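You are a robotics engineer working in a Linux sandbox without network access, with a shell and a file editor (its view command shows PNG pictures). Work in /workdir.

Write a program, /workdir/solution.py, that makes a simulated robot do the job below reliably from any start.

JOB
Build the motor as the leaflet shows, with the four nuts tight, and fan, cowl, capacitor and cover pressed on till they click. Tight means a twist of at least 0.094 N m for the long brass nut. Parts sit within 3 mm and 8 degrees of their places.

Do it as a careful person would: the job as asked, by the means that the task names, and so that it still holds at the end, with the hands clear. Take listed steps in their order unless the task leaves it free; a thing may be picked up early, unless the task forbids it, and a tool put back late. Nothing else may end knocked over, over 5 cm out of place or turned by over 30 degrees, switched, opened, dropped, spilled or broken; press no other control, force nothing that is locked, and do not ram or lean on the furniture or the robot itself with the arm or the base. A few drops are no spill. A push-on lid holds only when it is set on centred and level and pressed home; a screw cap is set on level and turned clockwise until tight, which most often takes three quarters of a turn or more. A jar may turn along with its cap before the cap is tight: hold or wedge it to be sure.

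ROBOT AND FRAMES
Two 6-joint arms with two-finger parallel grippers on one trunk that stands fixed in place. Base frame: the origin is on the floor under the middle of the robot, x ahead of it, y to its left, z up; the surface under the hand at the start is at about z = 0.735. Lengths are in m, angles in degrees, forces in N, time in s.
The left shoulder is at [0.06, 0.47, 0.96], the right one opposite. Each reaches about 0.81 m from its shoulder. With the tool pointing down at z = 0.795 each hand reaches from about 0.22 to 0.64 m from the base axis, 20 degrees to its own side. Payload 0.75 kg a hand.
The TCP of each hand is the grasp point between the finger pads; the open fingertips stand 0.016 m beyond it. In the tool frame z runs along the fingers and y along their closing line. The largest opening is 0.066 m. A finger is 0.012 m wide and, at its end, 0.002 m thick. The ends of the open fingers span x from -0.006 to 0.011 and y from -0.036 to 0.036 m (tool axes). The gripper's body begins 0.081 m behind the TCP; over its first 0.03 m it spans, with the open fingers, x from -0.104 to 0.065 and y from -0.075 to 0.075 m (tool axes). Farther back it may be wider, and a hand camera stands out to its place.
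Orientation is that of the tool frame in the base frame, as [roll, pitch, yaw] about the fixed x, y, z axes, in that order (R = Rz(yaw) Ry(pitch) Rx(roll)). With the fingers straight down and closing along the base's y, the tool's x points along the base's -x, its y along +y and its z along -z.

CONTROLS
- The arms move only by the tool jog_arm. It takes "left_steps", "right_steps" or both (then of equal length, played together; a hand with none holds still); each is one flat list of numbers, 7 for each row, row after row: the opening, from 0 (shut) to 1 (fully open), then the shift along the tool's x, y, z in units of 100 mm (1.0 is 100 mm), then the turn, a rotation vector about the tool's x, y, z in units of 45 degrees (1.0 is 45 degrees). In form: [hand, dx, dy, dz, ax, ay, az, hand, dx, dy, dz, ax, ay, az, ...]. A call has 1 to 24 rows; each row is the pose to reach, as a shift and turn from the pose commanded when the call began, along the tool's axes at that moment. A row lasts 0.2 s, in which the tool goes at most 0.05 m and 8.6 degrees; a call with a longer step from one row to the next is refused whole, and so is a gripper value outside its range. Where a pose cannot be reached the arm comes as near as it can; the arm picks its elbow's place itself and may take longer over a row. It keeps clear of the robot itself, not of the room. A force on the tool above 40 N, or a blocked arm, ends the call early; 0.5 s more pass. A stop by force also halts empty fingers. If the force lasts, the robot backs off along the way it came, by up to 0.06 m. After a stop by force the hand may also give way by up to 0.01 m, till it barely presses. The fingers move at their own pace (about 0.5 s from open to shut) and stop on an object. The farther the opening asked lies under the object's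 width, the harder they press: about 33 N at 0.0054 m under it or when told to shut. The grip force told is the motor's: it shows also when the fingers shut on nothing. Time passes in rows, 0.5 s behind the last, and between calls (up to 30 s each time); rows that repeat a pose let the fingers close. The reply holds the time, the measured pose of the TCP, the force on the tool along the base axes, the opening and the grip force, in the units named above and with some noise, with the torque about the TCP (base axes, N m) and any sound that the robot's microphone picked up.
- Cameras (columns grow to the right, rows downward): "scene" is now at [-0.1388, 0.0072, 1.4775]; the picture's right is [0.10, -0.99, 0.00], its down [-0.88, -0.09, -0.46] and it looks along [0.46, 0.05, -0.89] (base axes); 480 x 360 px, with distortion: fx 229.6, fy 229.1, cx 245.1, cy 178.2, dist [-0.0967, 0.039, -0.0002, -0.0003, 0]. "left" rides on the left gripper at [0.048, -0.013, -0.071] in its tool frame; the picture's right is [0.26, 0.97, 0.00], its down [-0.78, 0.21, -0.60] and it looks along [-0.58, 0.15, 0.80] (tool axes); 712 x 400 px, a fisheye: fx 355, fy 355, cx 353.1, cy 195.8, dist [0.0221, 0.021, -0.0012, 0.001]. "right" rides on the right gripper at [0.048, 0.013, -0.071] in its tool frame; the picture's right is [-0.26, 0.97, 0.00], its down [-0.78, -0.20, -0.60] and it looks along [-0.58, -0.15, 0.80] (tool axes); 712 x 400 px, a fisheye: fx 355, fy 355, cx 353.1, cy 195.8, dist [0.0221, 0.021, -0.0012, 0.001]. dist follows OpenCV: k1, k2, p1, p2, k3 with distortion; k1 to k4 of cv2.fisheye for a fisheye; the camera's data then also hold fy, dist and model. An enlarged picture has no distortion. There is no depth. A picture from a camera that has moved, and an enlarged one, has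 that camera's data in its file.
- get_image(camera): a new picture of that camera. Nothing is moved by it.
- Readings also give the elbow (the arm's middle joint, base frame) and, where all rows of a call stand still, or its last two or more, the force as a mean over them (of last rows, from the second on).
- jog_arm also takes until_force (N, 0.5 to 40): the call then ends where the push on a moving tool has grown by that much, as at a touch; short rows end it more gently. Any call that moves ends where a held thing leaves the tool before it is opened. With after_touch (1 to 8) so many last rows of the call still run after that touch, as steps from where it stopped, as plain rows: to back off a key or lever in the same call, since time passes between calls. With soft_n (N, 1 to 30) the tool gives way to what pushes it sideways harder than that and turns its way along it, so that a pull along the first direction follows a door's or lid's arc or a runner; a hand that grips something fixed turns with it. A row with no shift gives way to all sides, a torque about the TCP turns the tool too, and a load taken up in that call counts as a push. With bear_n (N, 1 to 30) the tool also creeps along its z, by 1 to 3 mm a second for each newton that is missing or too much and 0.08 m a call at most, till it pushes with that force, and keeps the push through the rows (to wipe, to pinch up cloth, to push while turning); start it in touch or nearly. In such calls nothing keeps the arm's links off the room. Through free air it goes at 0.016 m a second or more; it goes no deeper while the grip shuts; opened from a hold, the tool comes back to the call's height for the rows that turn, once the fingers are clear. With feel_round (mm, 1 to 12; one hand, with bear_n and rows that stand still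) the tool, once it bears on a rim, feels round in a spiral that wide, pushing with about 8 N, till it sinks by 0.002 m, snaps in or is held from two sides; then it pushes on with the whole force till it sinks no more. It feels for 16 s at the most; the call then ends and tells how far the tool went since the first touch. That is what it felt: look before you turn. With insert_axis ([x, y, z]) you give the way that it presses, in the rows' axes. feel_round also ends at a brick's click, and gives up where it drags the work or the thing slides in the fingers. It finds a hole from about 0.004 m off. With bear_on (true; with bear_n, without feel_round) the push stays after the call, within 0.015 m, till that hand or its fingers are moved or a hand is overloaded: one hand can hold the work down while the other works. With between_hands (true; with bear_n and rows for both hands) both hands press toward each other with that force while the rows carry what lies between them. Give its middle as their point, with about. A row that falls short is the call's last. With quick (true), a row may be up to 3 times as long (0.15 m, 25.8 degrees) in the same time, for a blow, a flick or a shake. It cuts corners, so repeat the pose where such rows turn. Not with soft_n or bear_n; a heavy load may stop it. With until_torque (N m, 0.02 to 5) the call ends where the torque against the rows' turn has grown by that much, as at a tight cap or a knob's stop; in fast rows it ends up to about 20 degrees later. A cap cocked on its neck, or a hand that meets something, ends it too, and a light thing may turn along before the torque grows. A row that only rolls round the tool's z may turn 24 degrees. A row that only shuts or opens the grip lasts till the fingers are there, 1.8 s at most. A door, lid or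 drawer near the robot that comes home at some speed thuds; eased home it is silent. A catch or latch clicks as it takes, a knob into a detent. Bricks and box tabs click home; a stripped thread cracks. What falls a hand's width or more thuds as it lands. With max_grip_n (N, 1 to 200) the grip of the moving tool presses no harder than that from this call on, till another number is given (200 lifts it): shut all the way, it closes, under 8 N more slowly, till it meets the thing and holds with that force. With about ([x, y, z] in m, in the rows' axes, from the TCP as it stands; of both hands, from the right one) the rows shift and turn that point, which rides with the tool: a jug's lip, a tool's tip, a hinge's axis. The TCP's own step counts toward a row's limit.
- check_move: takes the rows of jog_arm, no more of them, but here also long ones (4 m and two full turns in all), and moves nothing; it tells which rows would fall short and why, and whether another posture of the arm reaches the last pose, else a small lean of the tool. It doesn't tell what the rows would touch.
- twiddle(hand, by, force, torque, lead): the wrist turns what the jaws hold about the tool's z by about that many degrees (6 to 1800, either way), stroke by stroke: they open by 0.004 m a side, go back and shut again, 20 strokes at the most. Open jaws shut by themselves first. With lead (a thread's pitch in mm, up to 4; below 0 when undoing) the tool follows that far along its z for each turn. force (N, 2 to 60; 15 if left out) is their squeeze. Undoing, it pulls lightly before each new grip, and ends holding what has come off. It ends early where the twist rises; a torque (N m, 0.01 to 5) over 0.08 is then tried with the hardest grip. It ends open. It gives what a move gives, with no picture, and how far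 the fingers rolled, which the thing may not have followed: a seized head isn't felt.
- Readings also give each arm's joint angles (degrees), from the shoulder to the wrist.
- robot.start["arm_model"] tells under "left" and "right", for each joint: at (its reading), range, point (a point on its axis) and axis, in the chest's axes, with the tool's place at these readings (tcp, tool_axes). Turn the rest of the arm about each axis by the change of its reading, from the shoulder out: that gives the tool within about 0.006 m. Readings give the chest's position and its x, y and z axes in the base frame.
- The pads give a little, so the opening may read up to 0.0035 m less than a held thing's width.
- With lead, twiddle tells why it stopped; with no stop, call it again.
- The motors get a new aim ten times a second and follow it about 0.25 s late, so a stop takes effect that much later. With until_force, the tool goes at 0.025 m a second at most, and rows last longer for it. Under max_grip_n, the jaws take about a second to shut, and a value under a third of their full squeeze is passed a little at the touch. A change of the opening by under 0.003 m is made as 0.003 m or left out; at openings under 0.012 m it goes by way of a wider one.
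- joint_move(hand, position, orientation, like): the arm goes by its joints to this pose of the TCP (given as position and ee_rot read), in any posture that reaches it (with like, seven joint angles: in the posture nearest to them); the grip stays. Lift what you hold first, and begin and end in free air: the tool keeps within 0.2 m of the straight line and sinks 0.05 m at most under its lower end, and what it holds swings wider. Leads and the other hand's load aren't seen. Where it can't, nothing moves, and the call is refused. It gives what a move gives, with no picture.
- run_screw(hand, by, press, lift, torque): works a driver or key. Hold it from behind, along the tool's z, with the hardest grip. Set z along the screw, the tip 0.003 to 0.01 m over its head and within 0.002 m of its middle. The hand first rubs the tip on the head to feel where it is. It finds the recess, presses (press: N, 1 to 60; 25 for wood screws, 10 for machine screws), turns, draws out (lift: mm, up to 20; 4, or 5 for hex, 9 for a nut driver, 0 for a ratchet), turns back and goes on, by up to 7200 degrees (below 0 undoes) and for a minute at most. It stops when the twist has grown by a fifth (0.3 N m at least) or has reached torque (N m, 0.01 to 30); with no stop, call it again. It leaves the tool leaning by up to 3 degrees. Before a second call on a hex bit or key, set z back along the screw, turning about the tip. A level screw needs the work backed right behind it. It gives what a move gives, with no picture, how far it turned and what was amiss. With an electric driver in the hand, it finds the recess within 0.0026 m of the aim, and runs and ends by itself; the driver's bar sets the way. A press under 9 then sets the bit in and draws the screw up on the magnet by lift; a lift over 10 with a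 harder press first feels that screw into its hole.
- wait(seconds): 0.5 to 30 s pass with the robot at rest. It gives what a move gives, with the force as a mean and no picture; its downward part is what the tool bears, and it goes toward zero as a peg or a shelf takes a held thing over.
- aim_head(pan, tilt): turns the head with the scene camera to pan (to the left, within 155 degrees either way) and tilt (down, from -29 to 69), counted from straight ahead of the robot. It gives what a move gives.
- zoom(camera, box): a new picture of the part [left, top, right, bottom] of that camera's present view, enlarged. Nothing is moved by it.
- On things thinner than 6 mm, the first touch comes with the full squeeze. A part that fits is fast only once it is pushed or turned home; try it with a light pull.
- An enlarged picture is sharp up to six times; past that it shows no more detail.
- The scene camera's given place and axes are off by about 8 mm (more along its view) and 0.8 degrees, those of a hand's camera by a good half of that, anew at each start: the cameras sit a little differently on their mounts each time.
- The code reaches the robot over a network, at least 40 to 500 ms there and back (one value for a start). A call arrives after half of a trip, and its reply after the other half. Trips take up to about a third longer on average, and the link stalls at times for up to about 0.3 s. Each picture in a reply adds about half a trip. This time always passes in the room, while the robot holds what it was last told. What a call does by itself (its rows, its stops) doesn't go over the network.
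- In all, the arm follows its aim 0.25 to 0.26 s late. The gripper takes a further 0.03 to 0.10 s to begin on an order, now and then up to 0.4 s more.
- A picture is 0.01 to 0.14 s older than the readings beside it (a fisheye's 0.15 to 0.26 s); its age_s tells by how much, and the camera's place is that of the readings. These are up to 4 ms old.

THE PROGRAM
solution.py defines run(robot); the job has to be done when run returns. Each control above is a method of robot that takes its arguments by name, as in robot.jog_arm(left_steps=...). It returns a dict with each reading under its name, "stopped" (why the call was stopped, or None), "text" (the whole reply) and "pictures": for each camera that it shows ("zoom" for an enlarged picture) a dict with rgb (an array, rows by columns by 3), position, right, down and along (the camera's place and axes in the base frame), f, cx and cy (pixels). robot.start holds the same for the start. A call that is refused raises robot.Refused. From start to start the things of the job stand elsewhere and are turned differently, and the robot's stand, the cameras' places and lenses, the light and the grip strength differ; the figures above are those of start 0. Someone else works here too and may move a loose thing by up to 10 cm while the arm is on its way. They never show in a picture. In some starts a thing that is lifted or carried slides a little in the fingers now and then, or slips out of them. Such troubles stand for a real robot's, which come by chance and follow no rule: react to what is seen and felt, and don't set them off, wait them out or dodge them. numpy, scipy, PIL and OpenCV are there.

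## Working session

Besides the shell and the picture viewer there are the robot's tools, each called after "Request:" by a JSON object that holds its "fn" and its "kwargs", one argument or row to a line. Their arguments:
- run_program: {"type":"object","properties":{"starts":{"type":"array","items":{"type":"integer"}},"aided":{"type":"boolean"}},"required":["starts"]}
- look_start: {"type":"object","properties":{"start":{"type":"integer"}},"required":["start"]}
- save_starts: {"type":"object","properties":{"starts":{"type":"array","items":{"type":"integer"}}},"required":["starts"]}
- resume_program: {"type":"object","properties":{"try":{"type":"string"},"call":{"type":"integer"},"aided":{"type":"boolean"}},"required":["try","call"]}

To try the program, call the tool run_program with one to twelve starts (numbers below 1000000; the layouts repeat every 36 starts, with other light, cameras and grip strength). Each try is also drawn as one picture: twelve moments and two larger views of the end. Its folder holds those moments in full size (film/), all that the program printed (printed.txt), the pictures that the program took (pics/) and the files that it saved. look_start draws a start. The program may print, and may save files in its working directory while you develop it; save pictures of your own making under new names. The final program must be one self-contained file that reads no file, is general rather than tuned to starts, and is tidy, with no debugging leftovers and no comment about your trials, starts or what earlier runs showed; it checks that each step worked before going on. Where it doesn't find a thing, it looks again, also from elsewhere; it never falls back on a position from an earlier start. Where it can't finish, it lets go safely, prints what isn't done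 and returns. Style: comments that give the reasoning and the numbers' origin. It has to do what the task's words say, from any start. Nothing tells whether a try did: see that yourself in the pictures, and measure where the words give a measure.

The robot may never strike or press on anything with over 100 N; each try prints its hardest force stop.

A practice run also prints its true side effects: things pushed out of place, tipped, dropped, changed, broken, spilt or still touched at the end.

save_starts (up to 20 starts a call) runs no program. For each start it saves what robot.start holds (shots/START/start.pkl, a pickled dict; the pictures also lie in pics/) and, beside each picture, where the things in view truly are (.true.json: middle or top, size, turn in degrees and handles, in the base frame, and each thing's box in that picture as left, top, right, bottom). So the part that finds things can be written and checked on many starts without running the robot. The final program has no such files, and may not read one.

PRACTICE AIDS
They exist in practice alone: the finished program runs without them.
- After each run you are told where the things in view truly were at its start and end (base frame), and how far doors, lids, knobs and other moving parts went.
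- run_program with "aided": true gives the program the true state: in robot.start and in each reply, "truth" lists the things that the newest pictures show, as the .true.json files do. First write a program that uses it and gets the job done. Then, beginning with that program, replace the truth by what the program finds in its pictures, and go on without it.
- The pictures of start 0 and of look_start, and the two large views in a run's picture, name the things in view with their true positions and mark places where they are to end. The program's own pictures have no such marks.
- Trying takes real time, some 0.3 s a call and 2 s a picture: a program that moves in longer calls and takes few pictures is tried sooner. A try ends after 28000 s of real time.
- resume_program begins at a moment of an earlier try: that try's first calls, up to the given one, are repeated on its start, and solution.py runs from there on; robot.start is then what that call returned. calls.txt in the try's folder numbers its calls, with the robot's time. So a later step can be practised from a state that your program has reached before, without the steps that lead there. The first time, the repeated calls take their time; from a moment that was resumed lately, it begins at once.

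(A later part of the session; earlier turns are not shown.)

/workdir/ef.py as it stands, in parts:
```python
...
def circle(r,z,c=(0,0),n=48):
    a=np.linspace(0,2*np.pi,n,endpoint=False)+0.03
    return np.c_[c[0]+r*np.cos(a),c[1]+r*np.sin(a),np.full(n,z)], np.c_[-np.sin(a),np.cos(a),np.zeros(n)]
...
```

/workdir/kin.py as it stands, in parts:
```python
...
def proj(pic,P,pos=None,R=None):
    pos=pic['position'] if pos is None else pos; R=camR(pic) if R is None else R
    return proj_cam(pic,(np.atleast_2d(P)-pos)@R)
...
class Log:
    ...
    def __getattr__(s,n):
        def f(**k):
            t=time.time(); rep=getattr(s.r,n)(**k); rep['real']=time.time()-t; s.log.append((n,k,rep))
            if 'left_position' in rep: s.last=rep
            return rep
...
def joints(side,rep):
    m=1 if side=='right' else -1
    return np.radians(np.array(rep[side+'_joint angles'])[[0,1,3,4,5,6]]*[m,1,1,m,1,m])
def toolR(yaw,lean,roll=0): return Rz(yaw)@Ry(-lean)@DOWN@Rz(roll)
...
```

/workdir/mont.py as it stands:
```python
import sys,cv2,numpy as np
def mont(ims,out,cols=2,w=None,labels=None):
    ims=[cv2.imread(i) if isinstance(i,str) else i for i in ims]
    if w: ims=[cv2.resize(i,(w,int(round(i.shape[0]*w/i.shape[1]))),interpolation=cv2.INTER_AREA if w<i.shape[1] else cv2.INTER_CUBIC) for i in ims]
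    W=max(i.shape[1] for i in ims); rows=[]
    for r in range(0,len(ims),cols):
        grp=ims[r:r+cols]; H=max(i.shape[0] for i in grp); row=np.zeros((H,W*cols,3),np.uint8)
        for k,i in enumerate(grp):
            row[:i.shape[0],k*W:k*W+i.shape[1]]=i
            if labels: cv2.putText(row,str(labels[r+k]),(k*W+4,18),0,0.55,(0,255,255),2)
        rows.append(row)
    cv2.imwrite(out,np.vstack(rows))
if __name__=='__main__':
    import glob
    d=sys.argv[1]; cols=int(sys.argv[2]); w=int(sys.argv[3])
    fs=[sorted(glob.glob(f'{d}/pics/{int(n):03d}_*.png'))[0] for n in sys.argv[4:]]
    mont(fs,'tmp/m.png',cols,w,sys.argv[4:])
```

View /workdir/tmp/m.png

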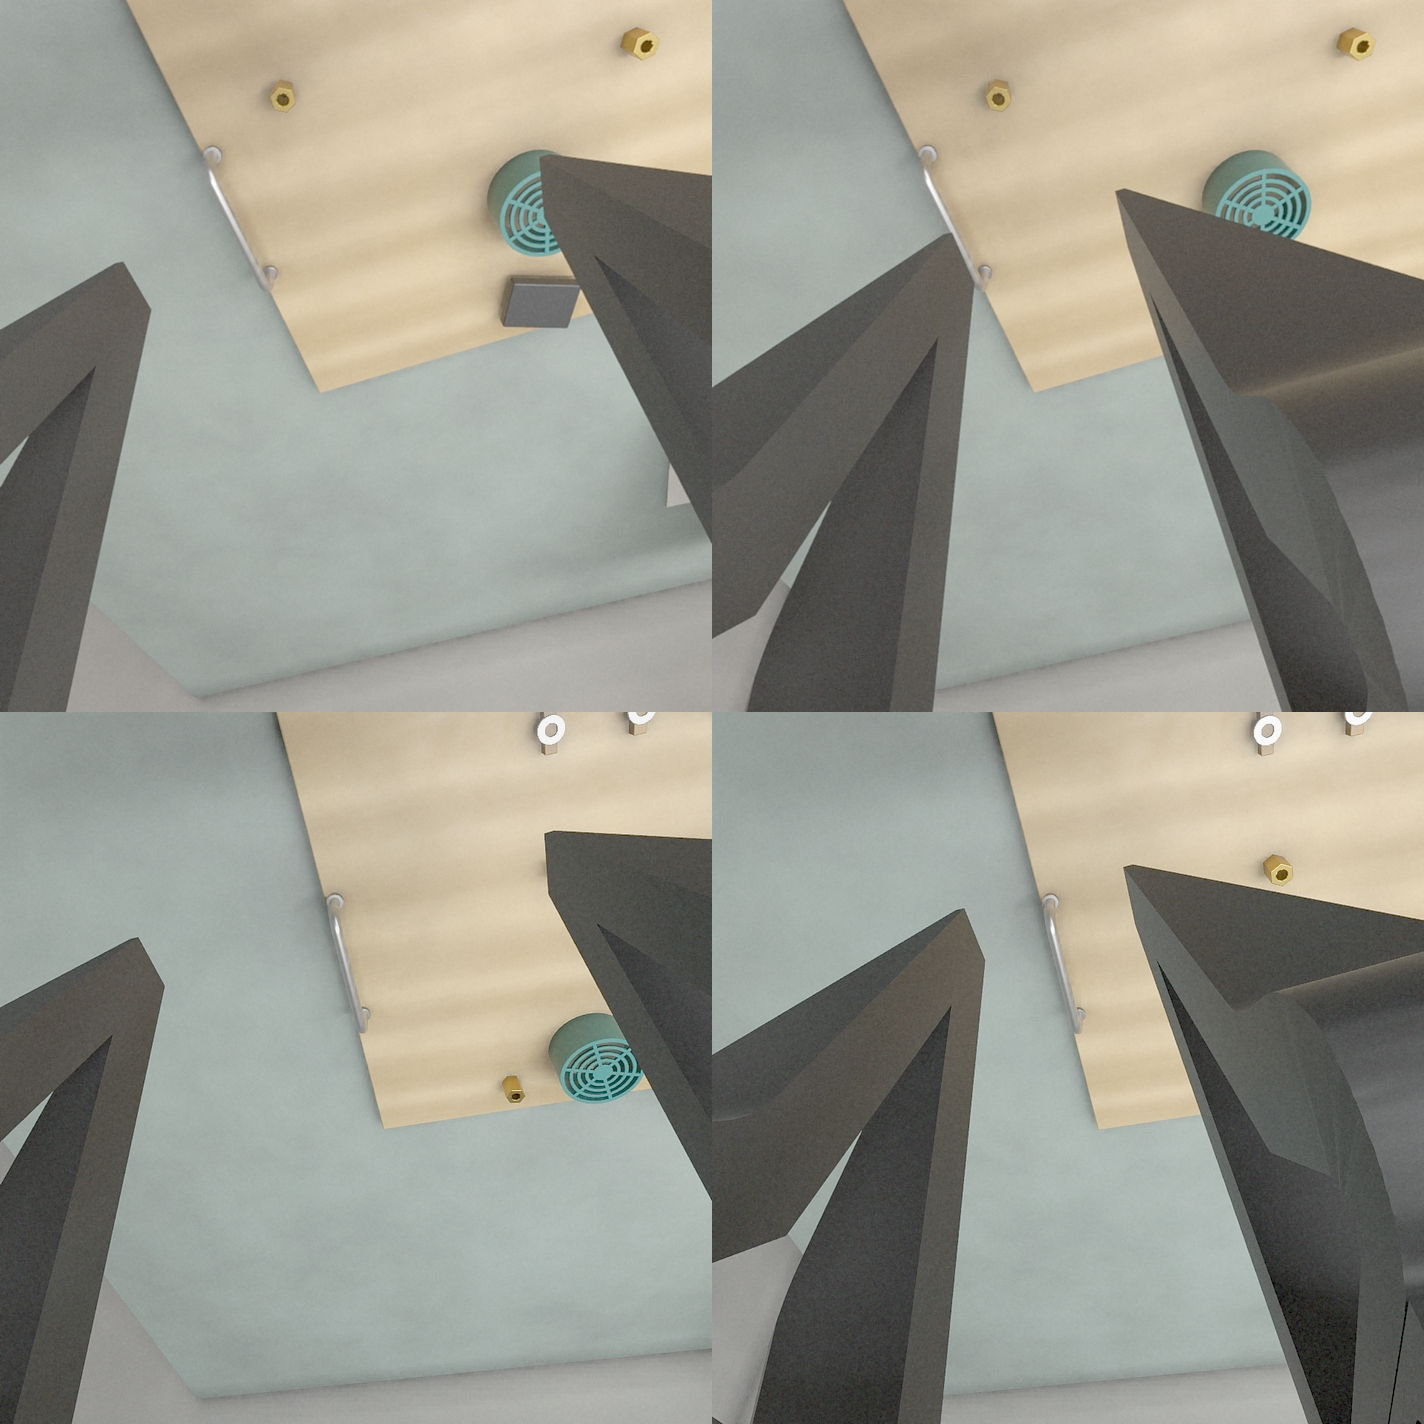

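```bash
cd /workdir; mkdir -p src; cat > src/m1_geom.py <<'EOF'
import itertools

import cv2
import numpy as np
from scipy.spatial.transform import Rotation

MM = 0.001
DEG = np.pi / 180
UP = np.array([0.0, 0.0, 1.0])


# ---------------------------------------------------------------- poses

def rot_x(a):
    c, s = np.cos(a), np.sin(a)
    return np.array([[1, 0, 0], [0, c, -s], [0, s, c]])


def rot_y(a):
    c, s = np.cos(a), np.sin(a)
    return np.array([[c, 0, s], [0, 1, 0], [-s, 0, c]])


def rot_z(a):
    c, s = np.cos(a), np.sin(a)
    return np.array([[c, -s, 0], [s, c, 0], [0, 0, 1]])


def rot(vector):
    return cv2.Rodrigues(np.asarray(vector, float))[0]


def rot_vector(R):
    return Rotation.from_matrix(R).as_rotvec()


def unit(v):
    v = np.asarray(v, float)
    return v / np.maximum(np.linalg.norm(v, axis=-1, keepdims=True), 1e-12)


def wrap(angle, period=2 * np.pi):
    return (angle + period / 2) % period - period / 2


def pose(p=(0, 0, 0), R=None):
    T = np.eye(4)
    T[:3, 3] = p
    if R is not None:
        T[:3, :3] = R
    return T


def inverse(T):
    return pose(-T[:3, :3].T @ T[:3, 3], T[:3, :3].T)


def apply(T, points):
    return np.asarray(points, float) @ T[:3, :3].T + T[:3, 3]


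def shifted(T, by):
    return pose(T[:3, 3] + by, T[:3, :3])


def nudged(T, step):
    """T shifted by step[:3] and turned about its own origin by step[3:], both in the outer axes."""
    return pose(T[:3, 3] + step[:3], rot(step[3:]) @ T[:3, :3])


def difference(A, B):
    """The step that nudges B into A."""
    return np.r_[A[:3, 3] - B[:3, 3], rot_vector(A[:3, :3] @ B[:3, :3].T)]


def blend(A, B, share):
    return nudged(A, share * difference(B, A))


def tilt_of(T):
    return np.arccos(np.clip(T[2, 2], -1, 1))


def yaw_of(T):
    return np.arctan2(T[1, 0] - T[0, 1], T[0, 0] + T[1, 1])


def tool_axes(heading, lean, over=False):
    """The tool leaning from straight down toward `heading`, its closing line level.

    With `over` it is rolled by half a turn, so that the hand camera looks from above.
    """
    return rot_z(heading) @ rot_y(np.pi - lean) @ rot_z(np.pi * over)


# ---------------------------------------------------------------- the arm's kinematics
# Lengths as robot.start["arm_model"] gives them. The upper arm has a sideways offset, hence CRANK.

UPPER_ARM, FOREARM, WRIST_TO_TCP, CRANK = 0.30585, 0.300, 0.1997, 11.227 * DEG
SHOULDER = {"left": np.array([0.06, 0.47, 0.96]), "right": np.array([0.06, -0.47, 0.96])}


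def forward(side, q):
    upper, fore = q[1] + CRANK, q[1] + q[2]
    wrist = SHOULDER[side] + rot_z(q[0]) @ [UPPER_ARM * np.sin(upper) + FOREARM * np.sin(fore), 0,
                                            UPPER_ARM * np.cos(upper) + FOREARM * np.cos(fore)]
    R = rot_z(q[0]) @ rot_y(fore) @ rot_z(q[3]) @ rot_y(q[4]) @ rot_z(q[5])
    return pose(wrist + WRIST_TO_TCP * R[:, 2], R)


def joints_for(side, T):
    """The elbow-up joint angles for a tool pose, or None where the arm is too short."""
    w = T[:3, 3] - WRIST_TO_TCP * T[:3, 2] - SHOULDER[side]
    c = (w @ w - UPPER_ARM ** 2 - FOREARM ** 2) / (2 * UPPER_ARM * FOREARM)
    if abs(c) >= 1:
        return None
    bend, waist = np.arccos(c), np.arctan2(w[1], w[0])
    upper = np.arctan2(np.hypot(w[0], w[1]), w[2]) - np.arctan2(FOREARM * np.sin(bend), UPPER_ARM + FOREARM * c)
    M = (rot_z(waist) @ rot_y(upper + bend)).T @ T[:3, :3]
    return np.array([waist, upper - CRANK, bend + CRANK, np.arctan2(M[1, 2], M[0, 2]),
                     np.arccos(np.clip(M[2, 2], -1, 1)), np.arctan2(M[2, 1], -M[2, 0])])


def jacobian(side, q):
    T = forward(side, q)
    return np.column_stack([difference(forward(side, q + d), T) / 1e-5 for d in 1e-5 * np.eye(6)])
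EOF
cat > src/m2_vision.py <<'EOF'
# ---------------------------------------------------------------- models of solid things

class Shape:
    """A rigid thing: the edges that a camera sees on it, and the solids that hide edges and block hands.

    All sizes are given in mm. An edge with a radius is a rounded one or a cylinder's wall: it shows
    where the line of sight grazes it.
    """

    def __init__(self):
        self.edges = np.zeros((0, 7))  # point, tangent, signed radius
        self.tubes, self.hulls = [], []

    def _edge(self, points, tangents, radius):
        for r in (radius, -radius) if radius else (0,):
            self.edges = np.vstack([self.edges, np.c_[points * MM, unit(tangents), np.full(len(points), r * MM)]])
        return self

    def line(self, a, b, count=10, radius=0):
        a, b = np.array(a, float), np.array(b, float)
        share = (np.arange(count)[:, None] + 0.75) / (count + 0.5)
        return self._edge(a + share * (b - a), np.tile(b - a, (count, 1)), radius)

    def loop(self, corners, count=10, radius=0):
        for a, b in zip(corners, np.roll(corners, 1, axis=0)):
            self.line(a, b, count, radius)
        return self

    def ring(self, r, z, at=(0, 0), count=40, radius=0):
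        a = (np.arange(count) + 0.3) * 2 * np.pi / count
        points = np.c_[at[0] + r * np.cos(a), at[1] + r * np.sin(a), np.full(count, z)]
        return self._edge(points, np.c_[-np.sin(a), np.cos(a), 0 * a], radius)

    def wall(self, r, low, high, at=(0, 0), count=10):
        return self.line((*at, low), (*at, high), count, r)

    def tube(self, inner, outer, low, high, at=(0, 0)):
        self.tubes.append(np.array([*at, inner, outer, low, high]) * MM)
        return self

    def prism(self, outline, low, high):
        """A convex solid on a counter-clockwise outline."""
        outline = np.array(outline, float)[:, :2] * MM
        along = np.roll(outline, -1, axis=0) - outline
        normal = unit(np.c_[along[:, 1], -along[:, 0]])
        self.hulls.append(np.vstack([np.c_[normal, 0 * normal[:, 0], (normal * outline).sum(1)],
                                     [0, 0, 1, high * MM], [0, 0, -1, -low * MM]]))
        return self

    def rounded_block(self, hx, hy, low, high, radius, at=(0, 0), count=16):
        for z in (low + radius, high - radius):
            self.loop(rectangle(hx - radius, hy - radius, z, at), count, radius)
        self.prism(rectangle(hx - radius, hy - radius, 0, at), low, high)
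        return self.prism(rectangle(hx, hy, 0, at), low + radius, high - radius)

    def outline(self, eye):
        """The edges' points and tangents as seen from `eye`, both in the shape's own frame."""
        P, T, r = self.edges[:, :3], self.edges[:, 3:6], self.edges[:, 6:]
        out = eye - P
        out -= (out * T).sum(1, keepdims=True) * T
        far = np.maximum(np.linalg.norm(out, axis=1, keepdims=True), np.abs(r) + 1e-6)
        out /= far
        return P + r * r / far * out + r * np.sqrt(1 - (r / far) ** 2) * np.cross(T, out), T

    def hides(self, P, eye, skin):
        """Which points lie behind the solids, each made thinner by `skin`."""
        D = eye - P
        D = np.where(np.abs(D) < 1e-9, 1e-9, D)
        flat = D[:, 0] ** 2 + D[:, 1] ** 2
        hidden = np.zeros(len(P), bool)
        for x, y, inner, outer, low, high in self.tubes:
            ox, oy = P[:, 0] - x, P[:, 1] - y
            mid = -(ox * D[:, 0] + oy * D[:, 1]) / flat
            miss = (ox * ox + oy * oy) / flat - mid * mid
            half = np.sqrt(np.maximum((outer - skin) ** 2 / flat - miss, 0))
            t0, t1 = (low + skin - P[:, 2]) / D[:, 2], (high - skin - P[:, 2]) / D[:, 2]
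            enter = np.maximum(np.maximum(mid - half, np.minimum(t0, t1)), 0)
            leave = np.minimum(np.minimum(mid + half, np.maximum(t0, t1)), 1)
            bore = np.sqrt(np.maximum((inner + skin) ** 2 / flat - miss, 0)) * (inner > 0)
            hidden |= (enter < leave) & ~((mid - bore <= enter) & (leave <= mid + bore))
        for hull in self.hulls:
            speed = D @ hull[:, :3].T
            t = (hull[:, 3] - skin - P @ hull[:, :3].T) / np.where(np.abs(speed) < 1e-12, 1e-12, speed)
            enter = np.where(speed < 0, t, 0).max(1, initial=0)
            hidden |= enter < np.where(speed >= 0, t, 1).min(1, initial=1)
        return hidden

    def distance(self, P):
        """How far points lie outside the solids (a lower bound near the corners of prisms)."""
        gap = np.full(len(P), np.inf)
        for x, y, inner, outer, low, high in self.tubes:
            r = np.hypot(P[:, 0] - x, P[:, 1] - y)
            dr = np.maximum(r - outer, inner - r) if inner else r - outer
            dz = np.maximum(low - P[:, 2], P[:, 2] - high)
            gap = np.minimum(gap, np.where((dr > 0) & (dz > 0), np.hypot(dr, dz), np.maximum(dr, dz)))
        for hull in self.hulls:
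            gap = np.minimum(gap, (P @ hull[:, :3].T - hull[:, 3]).max(1))
        return gap


def rectangle(hx, hy, z, at=(0, 0)):
    return [(at[0] + sx * hx, at[1] + sy * hy, z) for sx, sy in ((1, 1), (-1, 1), (-1, -1), (1, -1))]


# ---------------------------------------------------------------- pictures

class View:
    """A picture with its lens, the camera's pose as best known, and what is known to block the sight."""

    def __init__(self, picture, camera=None, blockers=()):
        self.rgb = picture["rgb"]
        self.focal = np.array([picture["f"], picture.get("fy", picture["f"])])
        self.centre = np.array([picture["cx"], picture["cy"]])
        self.model, self.dist = picture.get("model"), picture.get("dist")
        self.given = pose(picture["position"], Rotation.from_matrix(
            np.array([picture["right"], picture["down"], picture["along"]]).T).as_matrix())
        self.camera = self.given if camera is None else camera
        self.blockers = list(blockers)
        # The square root evens out the grain between dark and bright parts.
        self.tone = np.sqrt(self.rgb.astype(np.float32) + 4)
        self._smooth = {}

    def smooth(self, sigma):
        if sigma not in self._smooth:
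            self._smooth[sigma] = cv2.GaussianBlur(self.tone, (0, 0), sigma)
        return self._smooth[sigma]

    def project(self, points):
        X = apply(inverse(self.camera), np.atleast_2d(points))
        if self.model == "fisheye":
            r = np.maximum(np.hypot(X[:, 0], X[:, 1]), 1e-12)
            angle = np.arctan2(r, X[:, 2])
            xy = X[:, :2] * (angle * np.polyval([*self.dist[::-1], 1], angle ** 2) / r)[:, None]
        else:
            xy = X[:, :2] / np.maximum(X[:, 2:], 1e-4)
            if self.model:  # the head camera's tangential terms are under a tenth of a pixel
                xy = xy * np.polyval([self.dist[1], self.dist[0], 1], (xy ** 2).sum(1))[:, None]
        return xy * self.focal + self.centre

    def rays(self, pixels):
        xy = (np.atleast_2d(pixels) - self.centre) / self.focal
        seen = np.maximum(np.linalg.norm(xy, axis=1), 1e-12)
        r = seen
        if self.model:
            terms = [*self.dist[::-1], 1] if self.model == "fisheye" else [self.dist[1], self.dist[0], 1]
            for _ in range(8):
                r = seen / np.polyval(terms, r * r)
        angle = r if self.model == "fisheye" else np.arctan(r)
        return np.c_[xy * (np.sin(angle) / seen)[:, None], np.cos(angle)] @ self.camera[:3, :3].T

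    def on_level(self, pixels, z):
        eye, rays = self.camera[:3, 3], self.rays(pixels)
        return eye + rays * ((z - eye[2]) / np.minimum(rays[:, 2], -1e-3))[:, None]

    def pixels_per_metre(self, point):
        X = apply(inverse(self.camera), point)
        return self.focal[0] / (np.linalg.norm(X) if self.model == "fisheye" else max(X[2], 0.02))

    def contains(self, pixels, margin=3):
        height, width = self.rgb.shape[:2]
        return ((pixels >= margin) & (pixels <= [width - 1 - margin, height - 1 - margin])).all(-1)

    def blocked(self, points, skin=-1.0 * MM):
        hidden = np.zeros(len(points), bool)
        for shape, T in self.blockers:
            back = inverse(T)
            hidden |= shape.hides(apply(back, points), apply(back, self.camera[:3, 3]), skin)
        return hidden

    def outline(self, shape, T):
        """The visible edge points of a shape at T: in space, in the picture, and the normals there."""
        eye = apply(inverse(T), self.camera[:3, 3])
        P, tangent = shape.outline(eye)
        seen = ~shape.hides(P, eye, 0.1 * MM)
        P, tangent = apply(T, P[seen]), tangent[seen] @ T[:3, :3].T
        uv = self.project(P)
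        seen = self.contains(uv) & ~self.blocked(P)
        P, uv = P[seen], uv[seen]
        along = unit(self.project(P + 1e-4 * tangent[seen]) - uv)
        return P, uv, np.c_[along[:, 1], -along[:, 0]]

    def edges_near(self, uv, normal, reach):
        """For each point, the offset along its normal (pixels) and the strength of the likeliest edge."""
        steps = np.arange(-reach - 1.5, reach + 1.6, 0.5)
        across = np.c_[-normal[:, 1], normal[:, 0]]
        profile = sum(sample(self.smooth(0.9), (uv + k * across)[:, None] + steps[:, None] * normal[:, None])
                      for k in (-1.5, 0, 1.5)) / 3
        slope, steps = np.linalg.norm(profile[:, 2:] - profile[:, :-2], axis=2), steps[1:-1]
        middle = slope[:, 1:-1]
        merit = np.where((middle >= slope[:, :-2]) & (middle > slope[:, 2:]),
                         np.sqrt(middle) * np.exp(-(steps[1:-1] / reach) ** 2), 0)
        i, j = np.arange(len(uv)), merit.argmax(1) + 1
        a, b, c = slope[i, j - 1], slope[i, j], slope[i, j + 1]
        offset = steps[j] + 0.25 * np.clip((a - c) / np.minimum(a - 2 * b + c, -1e-6), -1, 1)
        return offset, b * (merit.max(1) > 0)

    def edge_fit(self, uv, normal, sigma):
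        """0 to 1 for each point: is there an edge that runs the expected way?"""
        key = ("slopes", sigma)
        if key not in self._smooth:
            gx, gy = (cv2.Sobel(self.smooth(sigma), cv2.CV_32F, k, 1 - k, scale=sigma / 8) for k in (1, 0))
            xx, xy, yy = (gx * gx).sum(2), (gx * gy).sum(2), (gy * gy).sum(2)
            # Doubled angle, as light-to-dark and dark-to-light count alike; 0.2 is a faint but real edge.
            self._smooth[key] = np.dstack([xx - yy, 2 * xy]) / (xx + yy + 0.2 ** 2)[..., None]
        doubled = np.stack([normal[..., 0] ** 2 - normal[..., 1] ** 2, 2 * normal[..., 0] * normal[..., 1]], -1)
        agree = (sample(self._smooth[key], uv, cv2.BORDER_CONSTANT) * doubled).sum(-1)
        return np.maximum(agree, 0) ** 2


def sample(image, pixels, border=cv2.BORDER_REPLICATE):
    """Bilinear samples at an array of pixel positions of two or three dimensions."""
    grid = np.asarray(pixels, np.float32)
    out = cv2.remap(image, grid if grid.ndim == 3 else grid[None], None, cv2.INTER_LINEAR, borderMode=border)
    return out if grid.ndim == 3 else out[0]


# ---------------------------------------------------------------- fitting models to pictures

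def seek(view, shape, guesses, radius, grain, level=True):
    """Slide each guessed pose over the picture, `radius` metres at most; return the best pose and its score.

    The pose found keeps its height if `level`, else its distance from the camera.
    """
    best = (guesses[0], 0.0)
    for T in guesses:
        P, uv, normal = view.outline(shape, T)
        if len(P) < 12:
            continue
        keep = slice(None, None, 1 + len(P) // 250)
        middle = P.mean(0)
        scale = view.pixels_per_metre(middle)
        step = float(np.clip(round(grain * scale), 1, 6))
        ticks = np.arange(-int(radius * scale / step), int(radius * scale / step) + 1) * step
        shifts = np.array([s for s in itertools.product(ticks, ticks) if np.hypot(*s) <= radius * scale])
        scores = np.concatenate([view.edge_fit(uv[keep] + part[:, None], normal[keep], step).mean(1)
                                 for part in np.array_split(shifts, 1 + len(shifts) // 4000)])
        if scores.max() > best[1]:
            pixel, eye = view.project(middle) + shifts[scores.argmax()], view.camera[:3, 3]
            there = (view.on_level(pixel, middle[2]) if level
                     else eye + view.rays(pixel) * np.linalg.norm(middle - eye))[0]
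            best = (shifted(T, there - middle), scores.max())
    return best


def fit(items, T, spread, reaches, prior=None):
    """Refine a pose on the edges of (view, shape) pairs.

    `spread` gives the standard deviations of shift and turn about `prior` (or T); `reaches` how far
    (metres) edges are sought in each round. Returns the pose and the share of edge points that agree.
    """
    prior = T if prior is None else prior
    stiff = np.diag(1 / np.square(spread))
    agree = 0.0
    for reach in reaches:
        rows, misses, trust, slack = [], [], [], []
        for view, shape in items:
            P, uv, normal = view.outline(shape, T)
            if len(P) < 6:
                continue
            scale = view.pixels_per_metre(P.mean(0))
            offset, strength = view.edges_near(uv, normal, max(reach * scale, 2.0))
            pull = np.column_stack([((view.project(P + d) - uv) * normal).sum(1) / 1e-4 for d in 1e-4 * np.eye(3)])
            rows.append(np.c_[pull, np.cross(P - T[:3, 3], pull)] / scale)
            misses.append(offset / scale)
            trust.append(np.clip((strength - 0.1) / 0.4, 0, 1))
            slack.append(np.full(len(P), max(reach / 3, 0.6 / scale)))
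        if not rows:
            return T, 0.0
        J, miss, trust, slack = (np.concatenate(x) for x in (rows, misses, trust, slack))
        step = np.zeros(6)
        for _ in range(4):
            weight = trust / (1 + ((miss - J @ step) / slack) ** 2) ** 2
            # Neighbouring points share the model's errors: all together count as 40 points good to 0.15 mm.
            weight = weight * min(1, 40 / max(weight.sum(), 1e-9)) / np.maximum(0.15 * MM, slack / 3) ** 2
            step = np.linalg.solve(J.T * weight @ J + stiff, J.T @ (weight * miss) - stiff @ difference(T, prior))
        T = nudged(T, step)
        agree = np.mean((np.abs(miss - J @ step) < 1.5 * slack) & (trust > 0.2))
    return T, agree
EOF
cat > dev.py <<'EOF'
import glob,pickle,json,sys,time
from mont import mont
for f in sorted(glob.glob('/workdir/src/m[0-9]_*.py')): exec(compile(open(f).read(),f,'exec'))
np.set_printoptions(precision=2,suppress=True,linewidth=200)
from scipy.optimize import least_squares
def load(d): return pickle.load(open(glob.glob(f'/workdir/runs/{d}/log.pkl')[0],'rb'))
def jr(side,rep):
    m=1 if side=='right' else -1
    return np.radians(np.array(rep[side+'_joint angles'])[[0,1,3,4,5,6]]*[m,1,1,m,1,m])
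def tr(side,rep): return pose(rep[side+'_position'],Rotation.from_euler('xyz',rep[side+'_ee_rot'],degrees=True).as_matrix())
def paint(view,items,s=1,gamma=1.0):
    im=cv2.resize(view.rgb[:,:,::-1],None,fx=s,fy=s,interpolation=cv2.INTER_CUBIC)
    if gamma!=1: im=(255*(im/255.)**gamma).astype(np.uint8)
    cols=[(0,255,0),(0,0,255),(255,255,0),(255,0,255),(0,255,255)]
    for k,(shape,T) in enumerate(items):
        for u,v in view.outline(shape,T)[1]: cv2.circle(im,(int(round(((u+.5)*s-.5)*16)),int(round(((v+.5)*s-.5)*16))),14,cols[k%5],-1,cv2.LINE_AA,4)
    return im
def d6(d): return f"{d[:3]*1000} {np.degrees(d[3:])}"
def bundle(items,make,D,reaches,spread,fixed=(),verbose=True):
    """items: list of dict(view,T,key,arg); poses shared by key; make(D,arg)->Shape. Joint fit of dims and poses."""
    keys=[k for k in D if k not in fixed]; D=dict(D); pk=sorted(set(i['key'] for i in items),key=str); T0={i['key']:i['T'] for i in items}; T=dict(T0)
    for reach in reaches:
        A=[];B=[];W=[];S=[]
        for it in items:
            v=it['view']; X=T[it['key']]; sh=make(D,it.get('arg')); eye=apply(inverse(X),v.camera[:3,3])
            P0,tg=sh.outline(eye); P=apply(X,P0); uv=v.project(P); ok=~sh.hides(P0,eye,0.1*MM)&v.contains(uv)&~v.blocked(P)
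            if ok.sum()<6: continue
            P=P[ok]; uv=uv[ok]; al=unit(v.project(P+1e-4*tg[ok]@X[:3,:3].T)-uv); n=np.c_[al[:,1],-al[:,0]]
            sc=v.pixels_per_metre(P.mean(0)); off,st=v.edges_near(uv,n,max(2,reach*sc))
            pull=np.column_stack([((v.project(P+d)-uv)*n).sum(1)/1e-4 for d in 1e-4*np.eye(3)])/sc
            J=np.zeros((len(P),len(keys)+6*len(pk))); j=len(keys)+6*pk.index(it['key']); J[:,j:j+6]=np.c_[pull,np.cross(P-X[:3,3],pull)]
            for j,k in enumerate(keys):
                J[:,j]=((apply(X,make({**D,k:D[k]+0.01},it.get('arg')).outline(eye)[0])[ok]-P)*pull).sum(1)/0.01/MM
            A.append(J);B.append(off/sc);W.append(np.clip((st-.1)/.4,0,1)*it.get('w',1));S.append(np.full(len(P),max(reach/3,.6/sc)))
        A,B,W,S=map(np.concatenate,(A,B,W,S)); x=np.zeros(A.shape[1])
        K=np.r_[np.full(len(keys),1/(3*MM)**2),np.tile(1/np.square(spread),len(pk))]; x0=np.r_[np.zeros(len(keys)),np.concatenate([difference(T[k],T0[k]) for k in pk])]
        for _ in range(5):
            w=W/(1+((B-A@x)/S)**2)**2/(0.4*MM)**2; H=A.T*w@A+np.diag(K); x=np.linalg.solve(H,A.T@(w*B)-K*x0)
        for j,k in enumerate(keys): D[k]+=x[j]/MM
        for j,k in enumerate(pk): T[k]=nudged(T[k],x[len(keys)+6*j:][:6])
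    sd=np.sqrt(np.diag(np.linalg.inv(H)))/MM
    if verbose: print('med res mm',np.median(np.abs(B-A@x)[W>.5])/MM,{k:f'{D[k]:.2f}~{sd[j]:.2f}' for j,k in enumerate(keys)})
    return D,T
EOF
cat > fing.py <<'EOF'
from dev import *
def make(D,w):
    s=Shape(); h=w*500
    for m in (1,-1):
        s.line((D['xa'],m*(h+D['y']),D['z']),(D['xb'],m*(h+D['y']),D['z']),10)
        s.line((D['xb'],m*(h+D['y']),D['z']),(D['xb2'],m*(h+D['y2']),-24),20)
        s.line((D['xa'],m*(h+D['yo']),D['z']),(D['xa2'],m*(h+D['yo2']),-14),20)
    return s
D=dict(xa=6,xb=-6,y=0,z=16,xb2=-18,y2=2,yo=2,xa2=15,yo2=14)
items=[]
def add(pic,rep,side,key):
    v=View(pic); v.camera=inverse(tr(side,rep))@v.given; items.append(dict(view=v,T=np.eye(4),key=key,arg=rep[side+'_gripper_width']))
for n in (0,12,15,5):
    log=load(f'006_start{n}'); last=None
    for m,k,r in log:
        if 'left_position' in r: last=r
        if m=='zoom' and k['box'][0]==180: add(r['pictures']['zoom'],last,k['camera'],(n,k['camera']))
nz=len(items)
for n in range(20):
    r=pickle.load(open(f'shots/{n}/start.pkl','rb'))
    for s in ('left','right'): add(r['pictures'][s],r,s,(n,s))
T={}
for it in items:
    if it['key'] in T or it['arg']<0.06: continue
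    sh=make(D,it['arg']); v=it['view']; ax=v.camera[:3,2]
    T[it['key']],sc=seek(v,sh,[pose(ax*d) for d in np.arange(-8,9,2)*MM],0.012,0.0005,False)
for it in items: it['T']=T[it['key']]
sp=np.r_[[0.1]*3,[0.4*DEG]*3]
D,T=bundle(items,make,D,[3*MM,2*MM,2*MM,1.5*MM,1*MM,1*MM,.6*MM,.4*MM,.4*MM],sp,fixed=('z','xa'))
for s in ('left','right'):
    d=np.array([difference(T[k],np.eye(4)) for k in T if k[1]==s]); print(s,d6(d.mean(0)),'sd',d6(d.std(0)))
mont([paint(it['view'],[(make(D,it['arg']),T[it['key']])],gamma=.6) for it in [items[i] for i in (0,3,nz+2,nz+9)]],'tmp/m.png',2)
EOF
time python3 fing.py
```

```text
med res mm 0.039010520576941654 {'xb': '-3.72~0.10', 'y': '-0.04~0.04', 'xb2': '-18.15~0.18', 'y2': '3.94~0.06', 'yo': '2.10~0.23', 'xa2': '12.01~0.13', 'yo2': '15.16~0.24'}
left [1.94 0.62 1.16] [ 0.07 -0.03  0.  ] sd [3.48 4.06 5.16] [0.17 0.09 0.23]
right [ 3.12 -0.54 -0.08] [-0.    0.03 -0.04] sd [2.38 2.73 5.05] [0.23 0.09 0.26]
real	0m7.662s
user	0m8.198s
sys	0m1.105s
```

View /workdir/tmp/m.png

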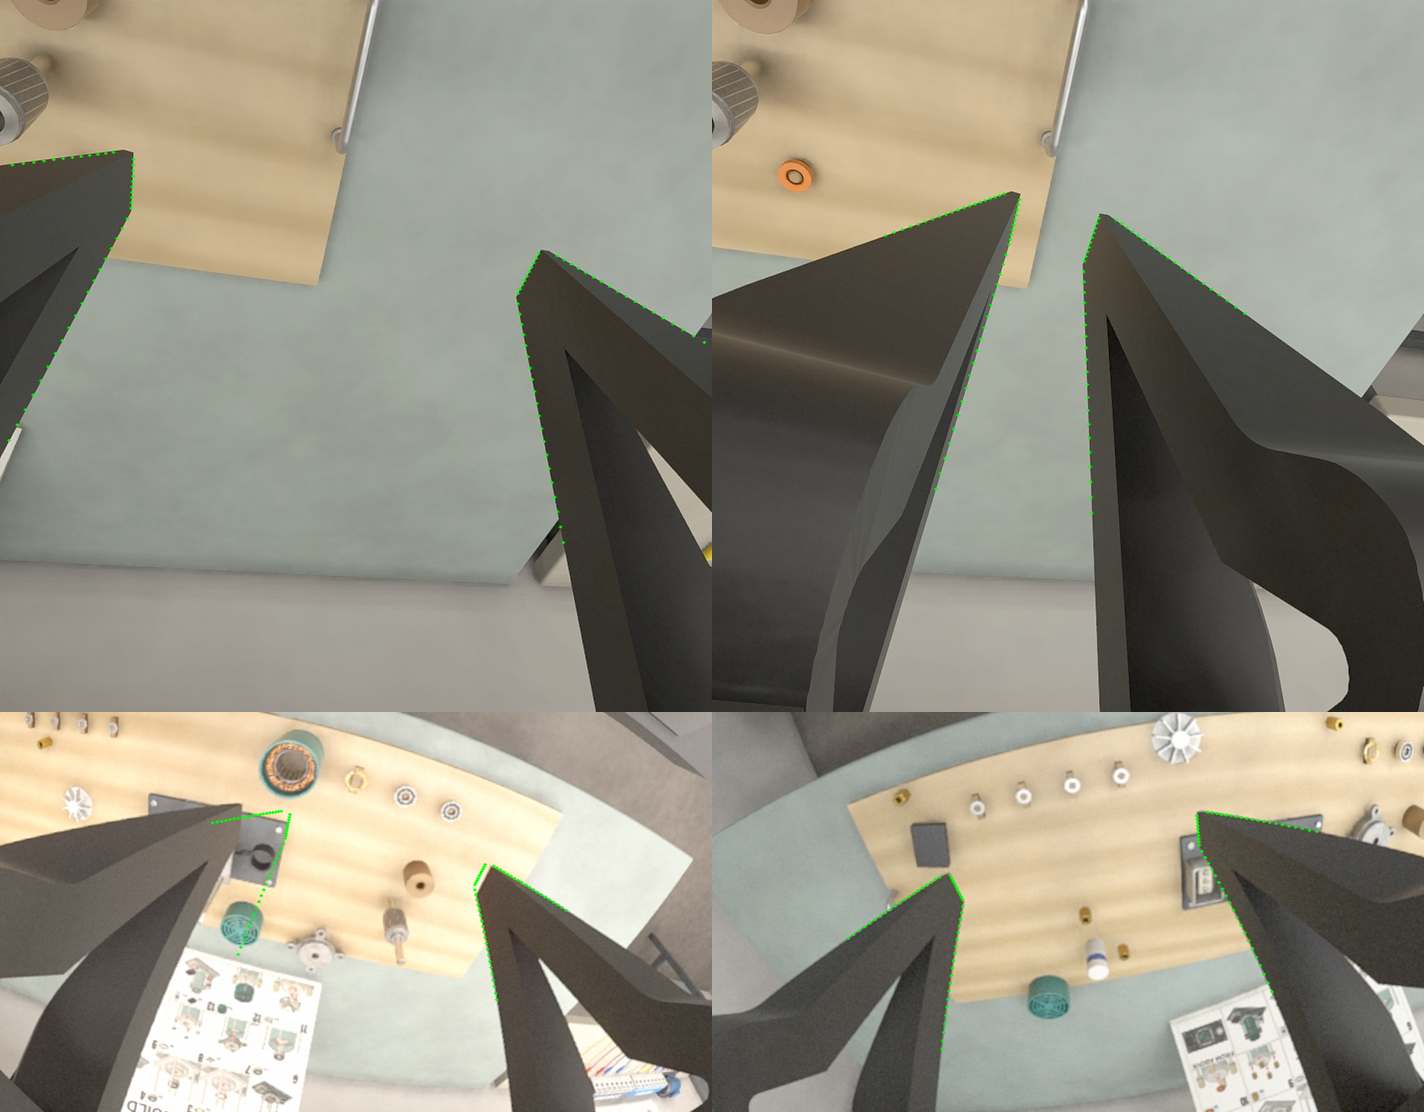

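```bash
cd /workdir; sed -i 's/^D=dict(xa=6.*/D=dict(xa=8.5,xb=-1.2,y=0,z=16,xb2=-15.6,y2=3.94,yo=2.1,xa2=14.5,yo2=15.2)/' fing.py; cat >> fing.py <<'EOF'
d=np.array([difference(T[k],np.eye(4)) for k in T]); print(np.median(d,0)[:3]*1000, np.abs(d[:,:3]).max(0)*1000)
print([round(fit([(it['view'],make(D,it['arg']))],T[it['key']],sp,[.4*MM])[1],2) for it in items])
for it in items[:nz]: print(it['key'],it['arg'],d6(difference(fit([(it['view'],make(D,it['arg']))],T[it['key']],sp,[.6*MM,.4*MM,.3*MM],np.eye(4))[0],T[it['key']])))
EOF
python3 fing.py
```

```text
med res mm 0.037301517696209215 {'xb': '-1.24~0.10', 'y': '-0.04~0.04', 'xb2': '-15.67~0.17', 'y2': '3.94~0.06', 'yo': '2.07~0.23', 'xa2': '14.49~0.13', 'yo2': '15.18~0.24'}
left [ 0.35 -0.03 -1.25] [ 0.08 -0.03  0.01] sd [4.12 3.31 4.24] [0.16 0.1  0.19]
right [ 0.94 -0.2  -0.85] [ 0.01  0.03 -0.04] sd [2.48 2.42 4.27] [0.23 0.09 0.26]
[ 0.49 -0.05 -1.77] [7.16 5.81 8.23]
[np.float64(0.99), np.float64(1.0), np.float64(1.0), np.float64(1.0), np.float64(1.0), np.float64(1.0), np.float64(1.0), np.float64(1.0), np.float64(0.99), np.float64(1.0), np.float64(1.0), np.float64(1.0), np.float64(0.99), np.float64(1.0), np.float64(1.0), np.float64(1.0), np.float64(0.66), np.float64(0.67), np.float64(0.99), np.float64(1.0), np.float64(1.0), np.float64(0.99), np.float64(0.96), np.float64(0.99), np.float64(0.95), np.float64(0.99), np.float64(0.98), np.float64(1.0), np.float64(0.99), np.float64(0.97), np.float64(0.97), np.float64(0.96), np.float64(0.98), np.float64(0.98), np.float64(0.95), np.float64(0.99), np.float64(0.98), np.float64(0.99), np.float64(0.96), np.float64(0.97), np.float64(1.0), np.float64(0.99), np.float64(0.99), np.float64(0.96), np.float64(0.95), np.float64(0.98), np.float64(0.95), np.float64(0.98), np.float64(0.99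), np.float64(1.0), np.float64(0.97), np.float64(0.99), np.float64(0.98), np.float64(0.95), np.float64(0.99), np.float64(0.99), np.float64(0.97), np.float64(0.97), np.float64(1.0), np.float64(0.99), np.float64(0.99), np.float64(0.98), np.float64(0.99), np.float64(0.99)]
(0, 'left') 0.066 [0.05 0.08 0.06] [0.07 0.07 0.19]
(0, 'left') 0.046 [ 0.05  0.1  -0.  ] [0.09 0.03 0.18]
(0, 'left') 0.026 [-0.11 -0.2  -0.17] [ 0.08 -0.07  0.12]
(0, 'left') 0.013 [-0.17  0.01  0.31] [ 0.05 -0.08 -0.  ]
(0, 'right') 0.066 [-0.05  0.06  0.15] [0.14 0.09 0.09]
(0, 'right') 0.046 [-0.02  0.12  0.24] [ 0.18 -0.08  0.06]
(0, 'right') 0.026 [-0.16 -0.07  0.17] [ 0.18 -0.09  0.1 ]
(0, 'right') 0.013 [-0.11 -0.04  0.17] [ 0.24 -0.14  0.26]
(12, 'left') 0.0659 [-0.03  0.22  0.06] [0.11 0.12 0.08]
(12, 'left') 0.0459 [-0.01  0.09  0.08] [0.07 0.03 0.04]
(12, 'left') 0.0259 [ 0.02 -0.01  0.03] [ 0.05 -0.01  0.02]
(12, 'left') 0.0129 [ 0.01 -0.07 -0.32] [ 0.01 -0.01 -0.06]
(12, 'right') 0.0659 [ 0.11  0.17 -0.25] [-0.06  0.05 -0.07]
(12, 'right') 0.0459 [ 0.   -0.05 -0.27] [-0.04 -0.01 -0.07]
(12, 'right') 0.0259 [ 0.02 -0.   -0.07] [ 0.02 -0.04 -0.03]
(12, 'right') 0.0129 [ 0.17  0.08 -0.38] [ 0.07 -0.04  0.07]
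(15, 'right') 0.0661 [ 0.1   0.15 -0.36] [-0.11  0.12 -0.01]
(15, 'right') 0.0461 [-0.34 -0.62  0.92] [-0.11  0.01 -0.36]
(15, 'right') 0.0259 [-0.16 -0.04  0.52] [-0.11 -0.07 -0.22]
(15, 'right') 0.013 [-0.3  -0.14  0.72] [ 0.01 -0.05 -0.08]
(5, 'right') 0.066 [-0.03  0.03  0.01] [0.02 0.06 0.01]
(5, 'right') 0.0459 [ 0.02  0.02 -0.11] [-0.03 -0.04  0.03]
(5, 'right') 0.0258 [ 0.3   0.07 -0.53] [-0.01 -0.05  0.07]
(5, 'right') 0.0129 [-0.01  0.03 -0.13] [ 0.05 -0.06  0.18]
```

```bash
cd /workdir
cat > src/m3_shapes.py <<'EOF'
def fingers(width):
    """Both fingers in the tool frame, `width` (m) apart. Only the three sharp outlines of each are edges."""
    shape, h = Shape(), width / MM / 2
    for s in (1, -1):
        shape.line((8.5, s * h, 16), (-1.25, s * h, 16), 10)
        shape.line((-1.25, s * h, 16), (-15.7, s * (h + 3.95), -24), 20)
        shape.line((8.5, s * (h + 2.1), 16), (14.5, s * (h + 15.2), -14), 20)
    return shape


def finger_solids(width):
    shape, h = Shape(), width / 2
    for s in (1, -1):
        # Each face as a normal and a point on it: inner, outer, the two flanks, tip, root.
        faces = [((0, -s, -0.099), (0, s * h, 16 * MM)), ((0, s, 0.437), (0, s * (h + 2.1 * MM), 16 * MM)),
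                 ((1, 0, 0.2), (8.5 * MM, 0, 16 * MM)), ((-1, 0, 0.361), (-1.25 * MM, 0, 16 * MM)),
                 ((0, 0, 1), (0, 0, 16 * MM)), ((0, 0, -1), (0, 0, -60 * MM))]
        shape.hulls.append(np.array([[*unit(n), unit(n) @ p] for n, p in faces]))
    return shape
EOF
cat > base1.py <<'EOF'
from dev import *
FD=dict(px=50,py=95,pz=8,pr=2,f=37,fz=40,fz0=32,fr=.3,rs=28.2,rr=2.95,rz=130,tr=2,so=26.3,si=23.6,sz=45,bo=16.3,bi=13.1,bz=49.8,ho=6.5,hz=40,cy=72,co=17,ci=14,cz=24,ty=-70,tx=25,tw=19,tz=32,tt=3,trr=1.5,bx=40,by=85,bzz=11,br=3.7)
def make(D,arg=None):
    g=type('o',(),D); s=Shape()
    s.rounded_block(g.px,g.py,0,g.pz,g.pr,count=20)
    s.loop(rectangle(g.f,g.f,g.fz),14).loop(rectangle(g.f,g.f,g.fz0),10).prism(rectangle(g.f,g.f,0),g.fz0,g.fz).tube(0,28,0,g.fz0)
    for x,y,_ in rectangle(g.rs,g.rs,0):
        s.wall(g.rr,g.fz+2,g.rz-2,(x,y),14).ring(g.tr,g.rz,(x,y),10).tube(0,g.rr,g.fz,g.rz-1,(x,y))
    for x,y,_ in rectangle(g.bx,g.by,0): s.ring(g.br,g.bzz,(x,y),10)
    s.ring(g.so,g.sz).ring(g.si,g.sz).tube(g.si,g.so,g.fz,g.sz).ring(g.bo,g.bz).ring(g.bi,g.bz).tube(g.bi,g.bo,g.fz,g.bz).ring(g.ho,g.hz,count=20)
    s.ring(g.co,g.cz,(0,g.cy),24).ring(g.ci,g.cz,(0,g.cy),24).wall(g.co,g.pz,g.cz,(0,g.cy),5).tube(g.ci,g.co,g.pz,g.cz,(0,g.cy))
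    s.loop(rectangle(g.tx-g.trr,g.tw-g.trr,g.tz-g.trr,(0,g.ty)),10,g.trr)
    s.prism(rectangle(g.tx,g.tw,0,(0,g.ty)),g.pz,g.tz-g.trr)
    return s
def mount(log,side):
    its=[];last=None
    for m,k,r in log:
        if 'left_position' in r: last=r
        if m=='zoom' and k['box'][0]==180 and k['camera']==side:
            v=View(r['pictures']['zoom']); v.camera=inverse(tr(side,last))@v.given; its.append((v,fingers(last[side+'_gripper_width'])))
    v,sh=its[0]; T,sc=seek(v,sh,[pose(v.camera[:3,2]*d) for d in np.arange(-12,13,2)*MM],0.012,0.0005,False)
    return fit(its[:2],T,np.r_[[.01]*3,[.4*DEG]*3],np.array([2,1.5,1,.6,.4,.4])*MM,np.eye(4))[0]
def collect(runs):
  items=[]
  for n in runs:
    log=load(n); M=np.array(log[0][2]['truth'][0]['centre'])+[0.125,-0.16,-0.009]; last=None; F={}; sh=make(FD)
    for i,(m,k,r) in enumerate(log):
        if 'left_position' in r: last=r
        if m=='get_image' or (m=='zoom' and k['box'][0]==170):
            s=k['camera']
            if s not in F: F[s]=mount(log,s)
            v=View(list(r['pictures'].values())[0]); tool=tr(s,last)@F[s]; v.blockers=[(finger_solids(last[s+'_gripper_width']),tool)]
            if m=='get_image':
                e=v.camera[:3,3]; ray=unit(M-e)
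                T,sc=seek(v,sh,[pose(M+ray*d,rot(ray*a*DEG)) for a in range(-8,9,2) for d in (-.01,0,.01)],0.035,0.002,False)
                T,ag=fit([(v,sh)],T,np.r_[[.03]*3,[5*DEG]*3],np.array([6,5,4,3,2,1.5,1,1])*MM); key=(n,i)
                print(key,s,round(sc,2),round(ag,2),d6(difference(T,pose(M))))
            if ag>0.35: items.append(dict(view=v,T=T,key=key,M=M,side=s,rep=last,tool=tool,m=m,w=1 if m=='zoom' else .5))
  return items
if __name__=='__main__':
    items=collect([f'006_start{n}' for n in (0,12,15,5)])
    zk={it['key'] for it in items if it['m']=='zoom'}; its=[it for it in items if it['m']=='zoom']
    D,T=bundle(its,make,FD,np.array([2,1.5,1.2,1,.8,.6,.5,.5])*MM,np.r_[[.03]*3,[5*DEG]*3],fixed=('py',))
    for it in items: it['view']._smooth={}
    pickle.dump((D,T,items),open('tmp/base1.pkl','wb'))
    mont([paint(it['view'],[(make(D),T[it['key']])],gamma=.7) for it in [its[i] for i in (2,6,11,len(its)-2)]],'tmp/m.png',2)
EOF
time python3 base1.py | awk 'NR%3==0 || /med/'
```

```text
('006_start0', 35) left 0.58 0.79 [-16.54   0.32   6.44] [-1.04  4.92  2.86]
('006_start0', 47) left 0.53 0.88 [-15.2    1.86   3.69] [-1.24  5.22  3.39]
('006_start0', 56) left 0.68 0.83 [-16.53  -1.52  11.26] [-1.24  5.08  2.47]
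('006_start0', 66) left 0.55 0.76 [-8.65 -1.94 10.2 ] [-2.32  4.31  2.42]
('006_start0', 90) right 0.66 0.77 [ 7.   -8.01  4.81] [-1.55 -0.64 -2.39]
('006_start0', 102) right 0.66 0.76 [ 2.37 -7.18  3.77] [-1.19  0.04 -2.18]
('006_start0', 111) right 0.63 0.77 [ 4.67 -7.81  1.83] [-1.67 -0.07 -2.11]
('006_start0', 121) right 0.58 0.81 [-5.76 -7.16  2.87] [-1.42  1.43 -1.24]
('006_start12', 10) left 0.52 0.76 [-16.78  -7.09   1.14] [-3.31  3.58  1.53]
('006_start12', 20) left 0.54 0.81 [-3.33 -7.44 16.34] [-3.43  2.76  2.73]
('006_start12', 39) right 0.62 0.77 [ 1.22  3.18 -0.79] [ 0.59 -0.28 -2.62]
('006_start12', 48) right 0.64 0.75 [ 3.66  0.02 -2.19] [-0.48 -0.06 -3.19]
('006_start12', 58) right 0.6 0.79 [-2.96  4.08 -0.33] [-0.13  0.57 -3.19]
('006_start15', 15) right 0.64 0.77 [ 13.09 -10.86   2.61] [-3.41 -2.5   3.7 ]
('006_start15', 27) right 0.64 0.72 [ 11.15 -11.17   2.26] [-4.18 -2.72  4.43]
('006_start15', 43) right 0.63 0.75 [ 10.9  -11.31   1.88] [-4.29 -2.74  4.47]
('006_start15', 53) right 0.66 0.75 [10.82 -6.38  8.69] [-3.52 -2.5   4.02]
('006_start15', 63) right 0.55 0.46 [-0.34 -7.49 -6.39] [-2.08 -1.71  4.76]
('006_start5', 10) right 0.56 0.8 [-10.19  -1.39   3.58] [ 0.49  3.48 -0.67]
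('006_start5', 25) right 0.56 0.73 [-9.33 -0.52  2.54] [ 0.83  2.91 -1.01]
('006_start5', 38) right 0.59 0.67 [-2.9  -9.14 -0.54] [ 0.28  2.74 -1.77]
('006_start5', 50) right 0.6 0.64 [-3.05 -3.9  -2.73] [ 0.06  0.99 -1.1 ]
('006_start5', 60) right 0.56 0.77 [-0.54 -6.38  3.82] [ 1.26  1.9  -1.05]
med res mm 0.07080232272778438 {'px': '49.98~0.02', 'pz': '8.08~0.49', 'pr': '2.25~0.37', 'f': '36.85~0.02', 'fz': '41.63~0.28', 'fz0': '33.98~0.28', 'fr': '0.30~3.00', 'rs': '28.01~0.02', 'rr': '2.90~0.01', 'rz': '131.86~0.28', 'tr': '2.00~0.01', 'so': '25.37~0.02', 'si': '23.61~0.02', 'sz': '46.73~0.28', 'bo': '16.27~0.01', 'bi': '13.11~0.02', 'bz': '51.16~0.28', 'ho': '6.53~0.02', 'hz': '41.75~0.29', 'cy': '71.97~0.04', 'co': '15.83~0.02', 'ci': '13.81~0.02', 'cz': '27.83~0.29', 'ty': '-69.83~0.04', 'tx': '24.97~0.03', 'tw': '18.94~0.03', 'tz': '34.02~0.29', 'tt': '3.00~3.00', 'trr': '1.40~0.02', 'bx': '40.07~0.04', 'by': '84.61~0.05', 'bzz': '11.04~0.30', 'br': '3.75~0.02'}
real	0m56.723s
user	0m58.860s
sys	0m3.153s
```

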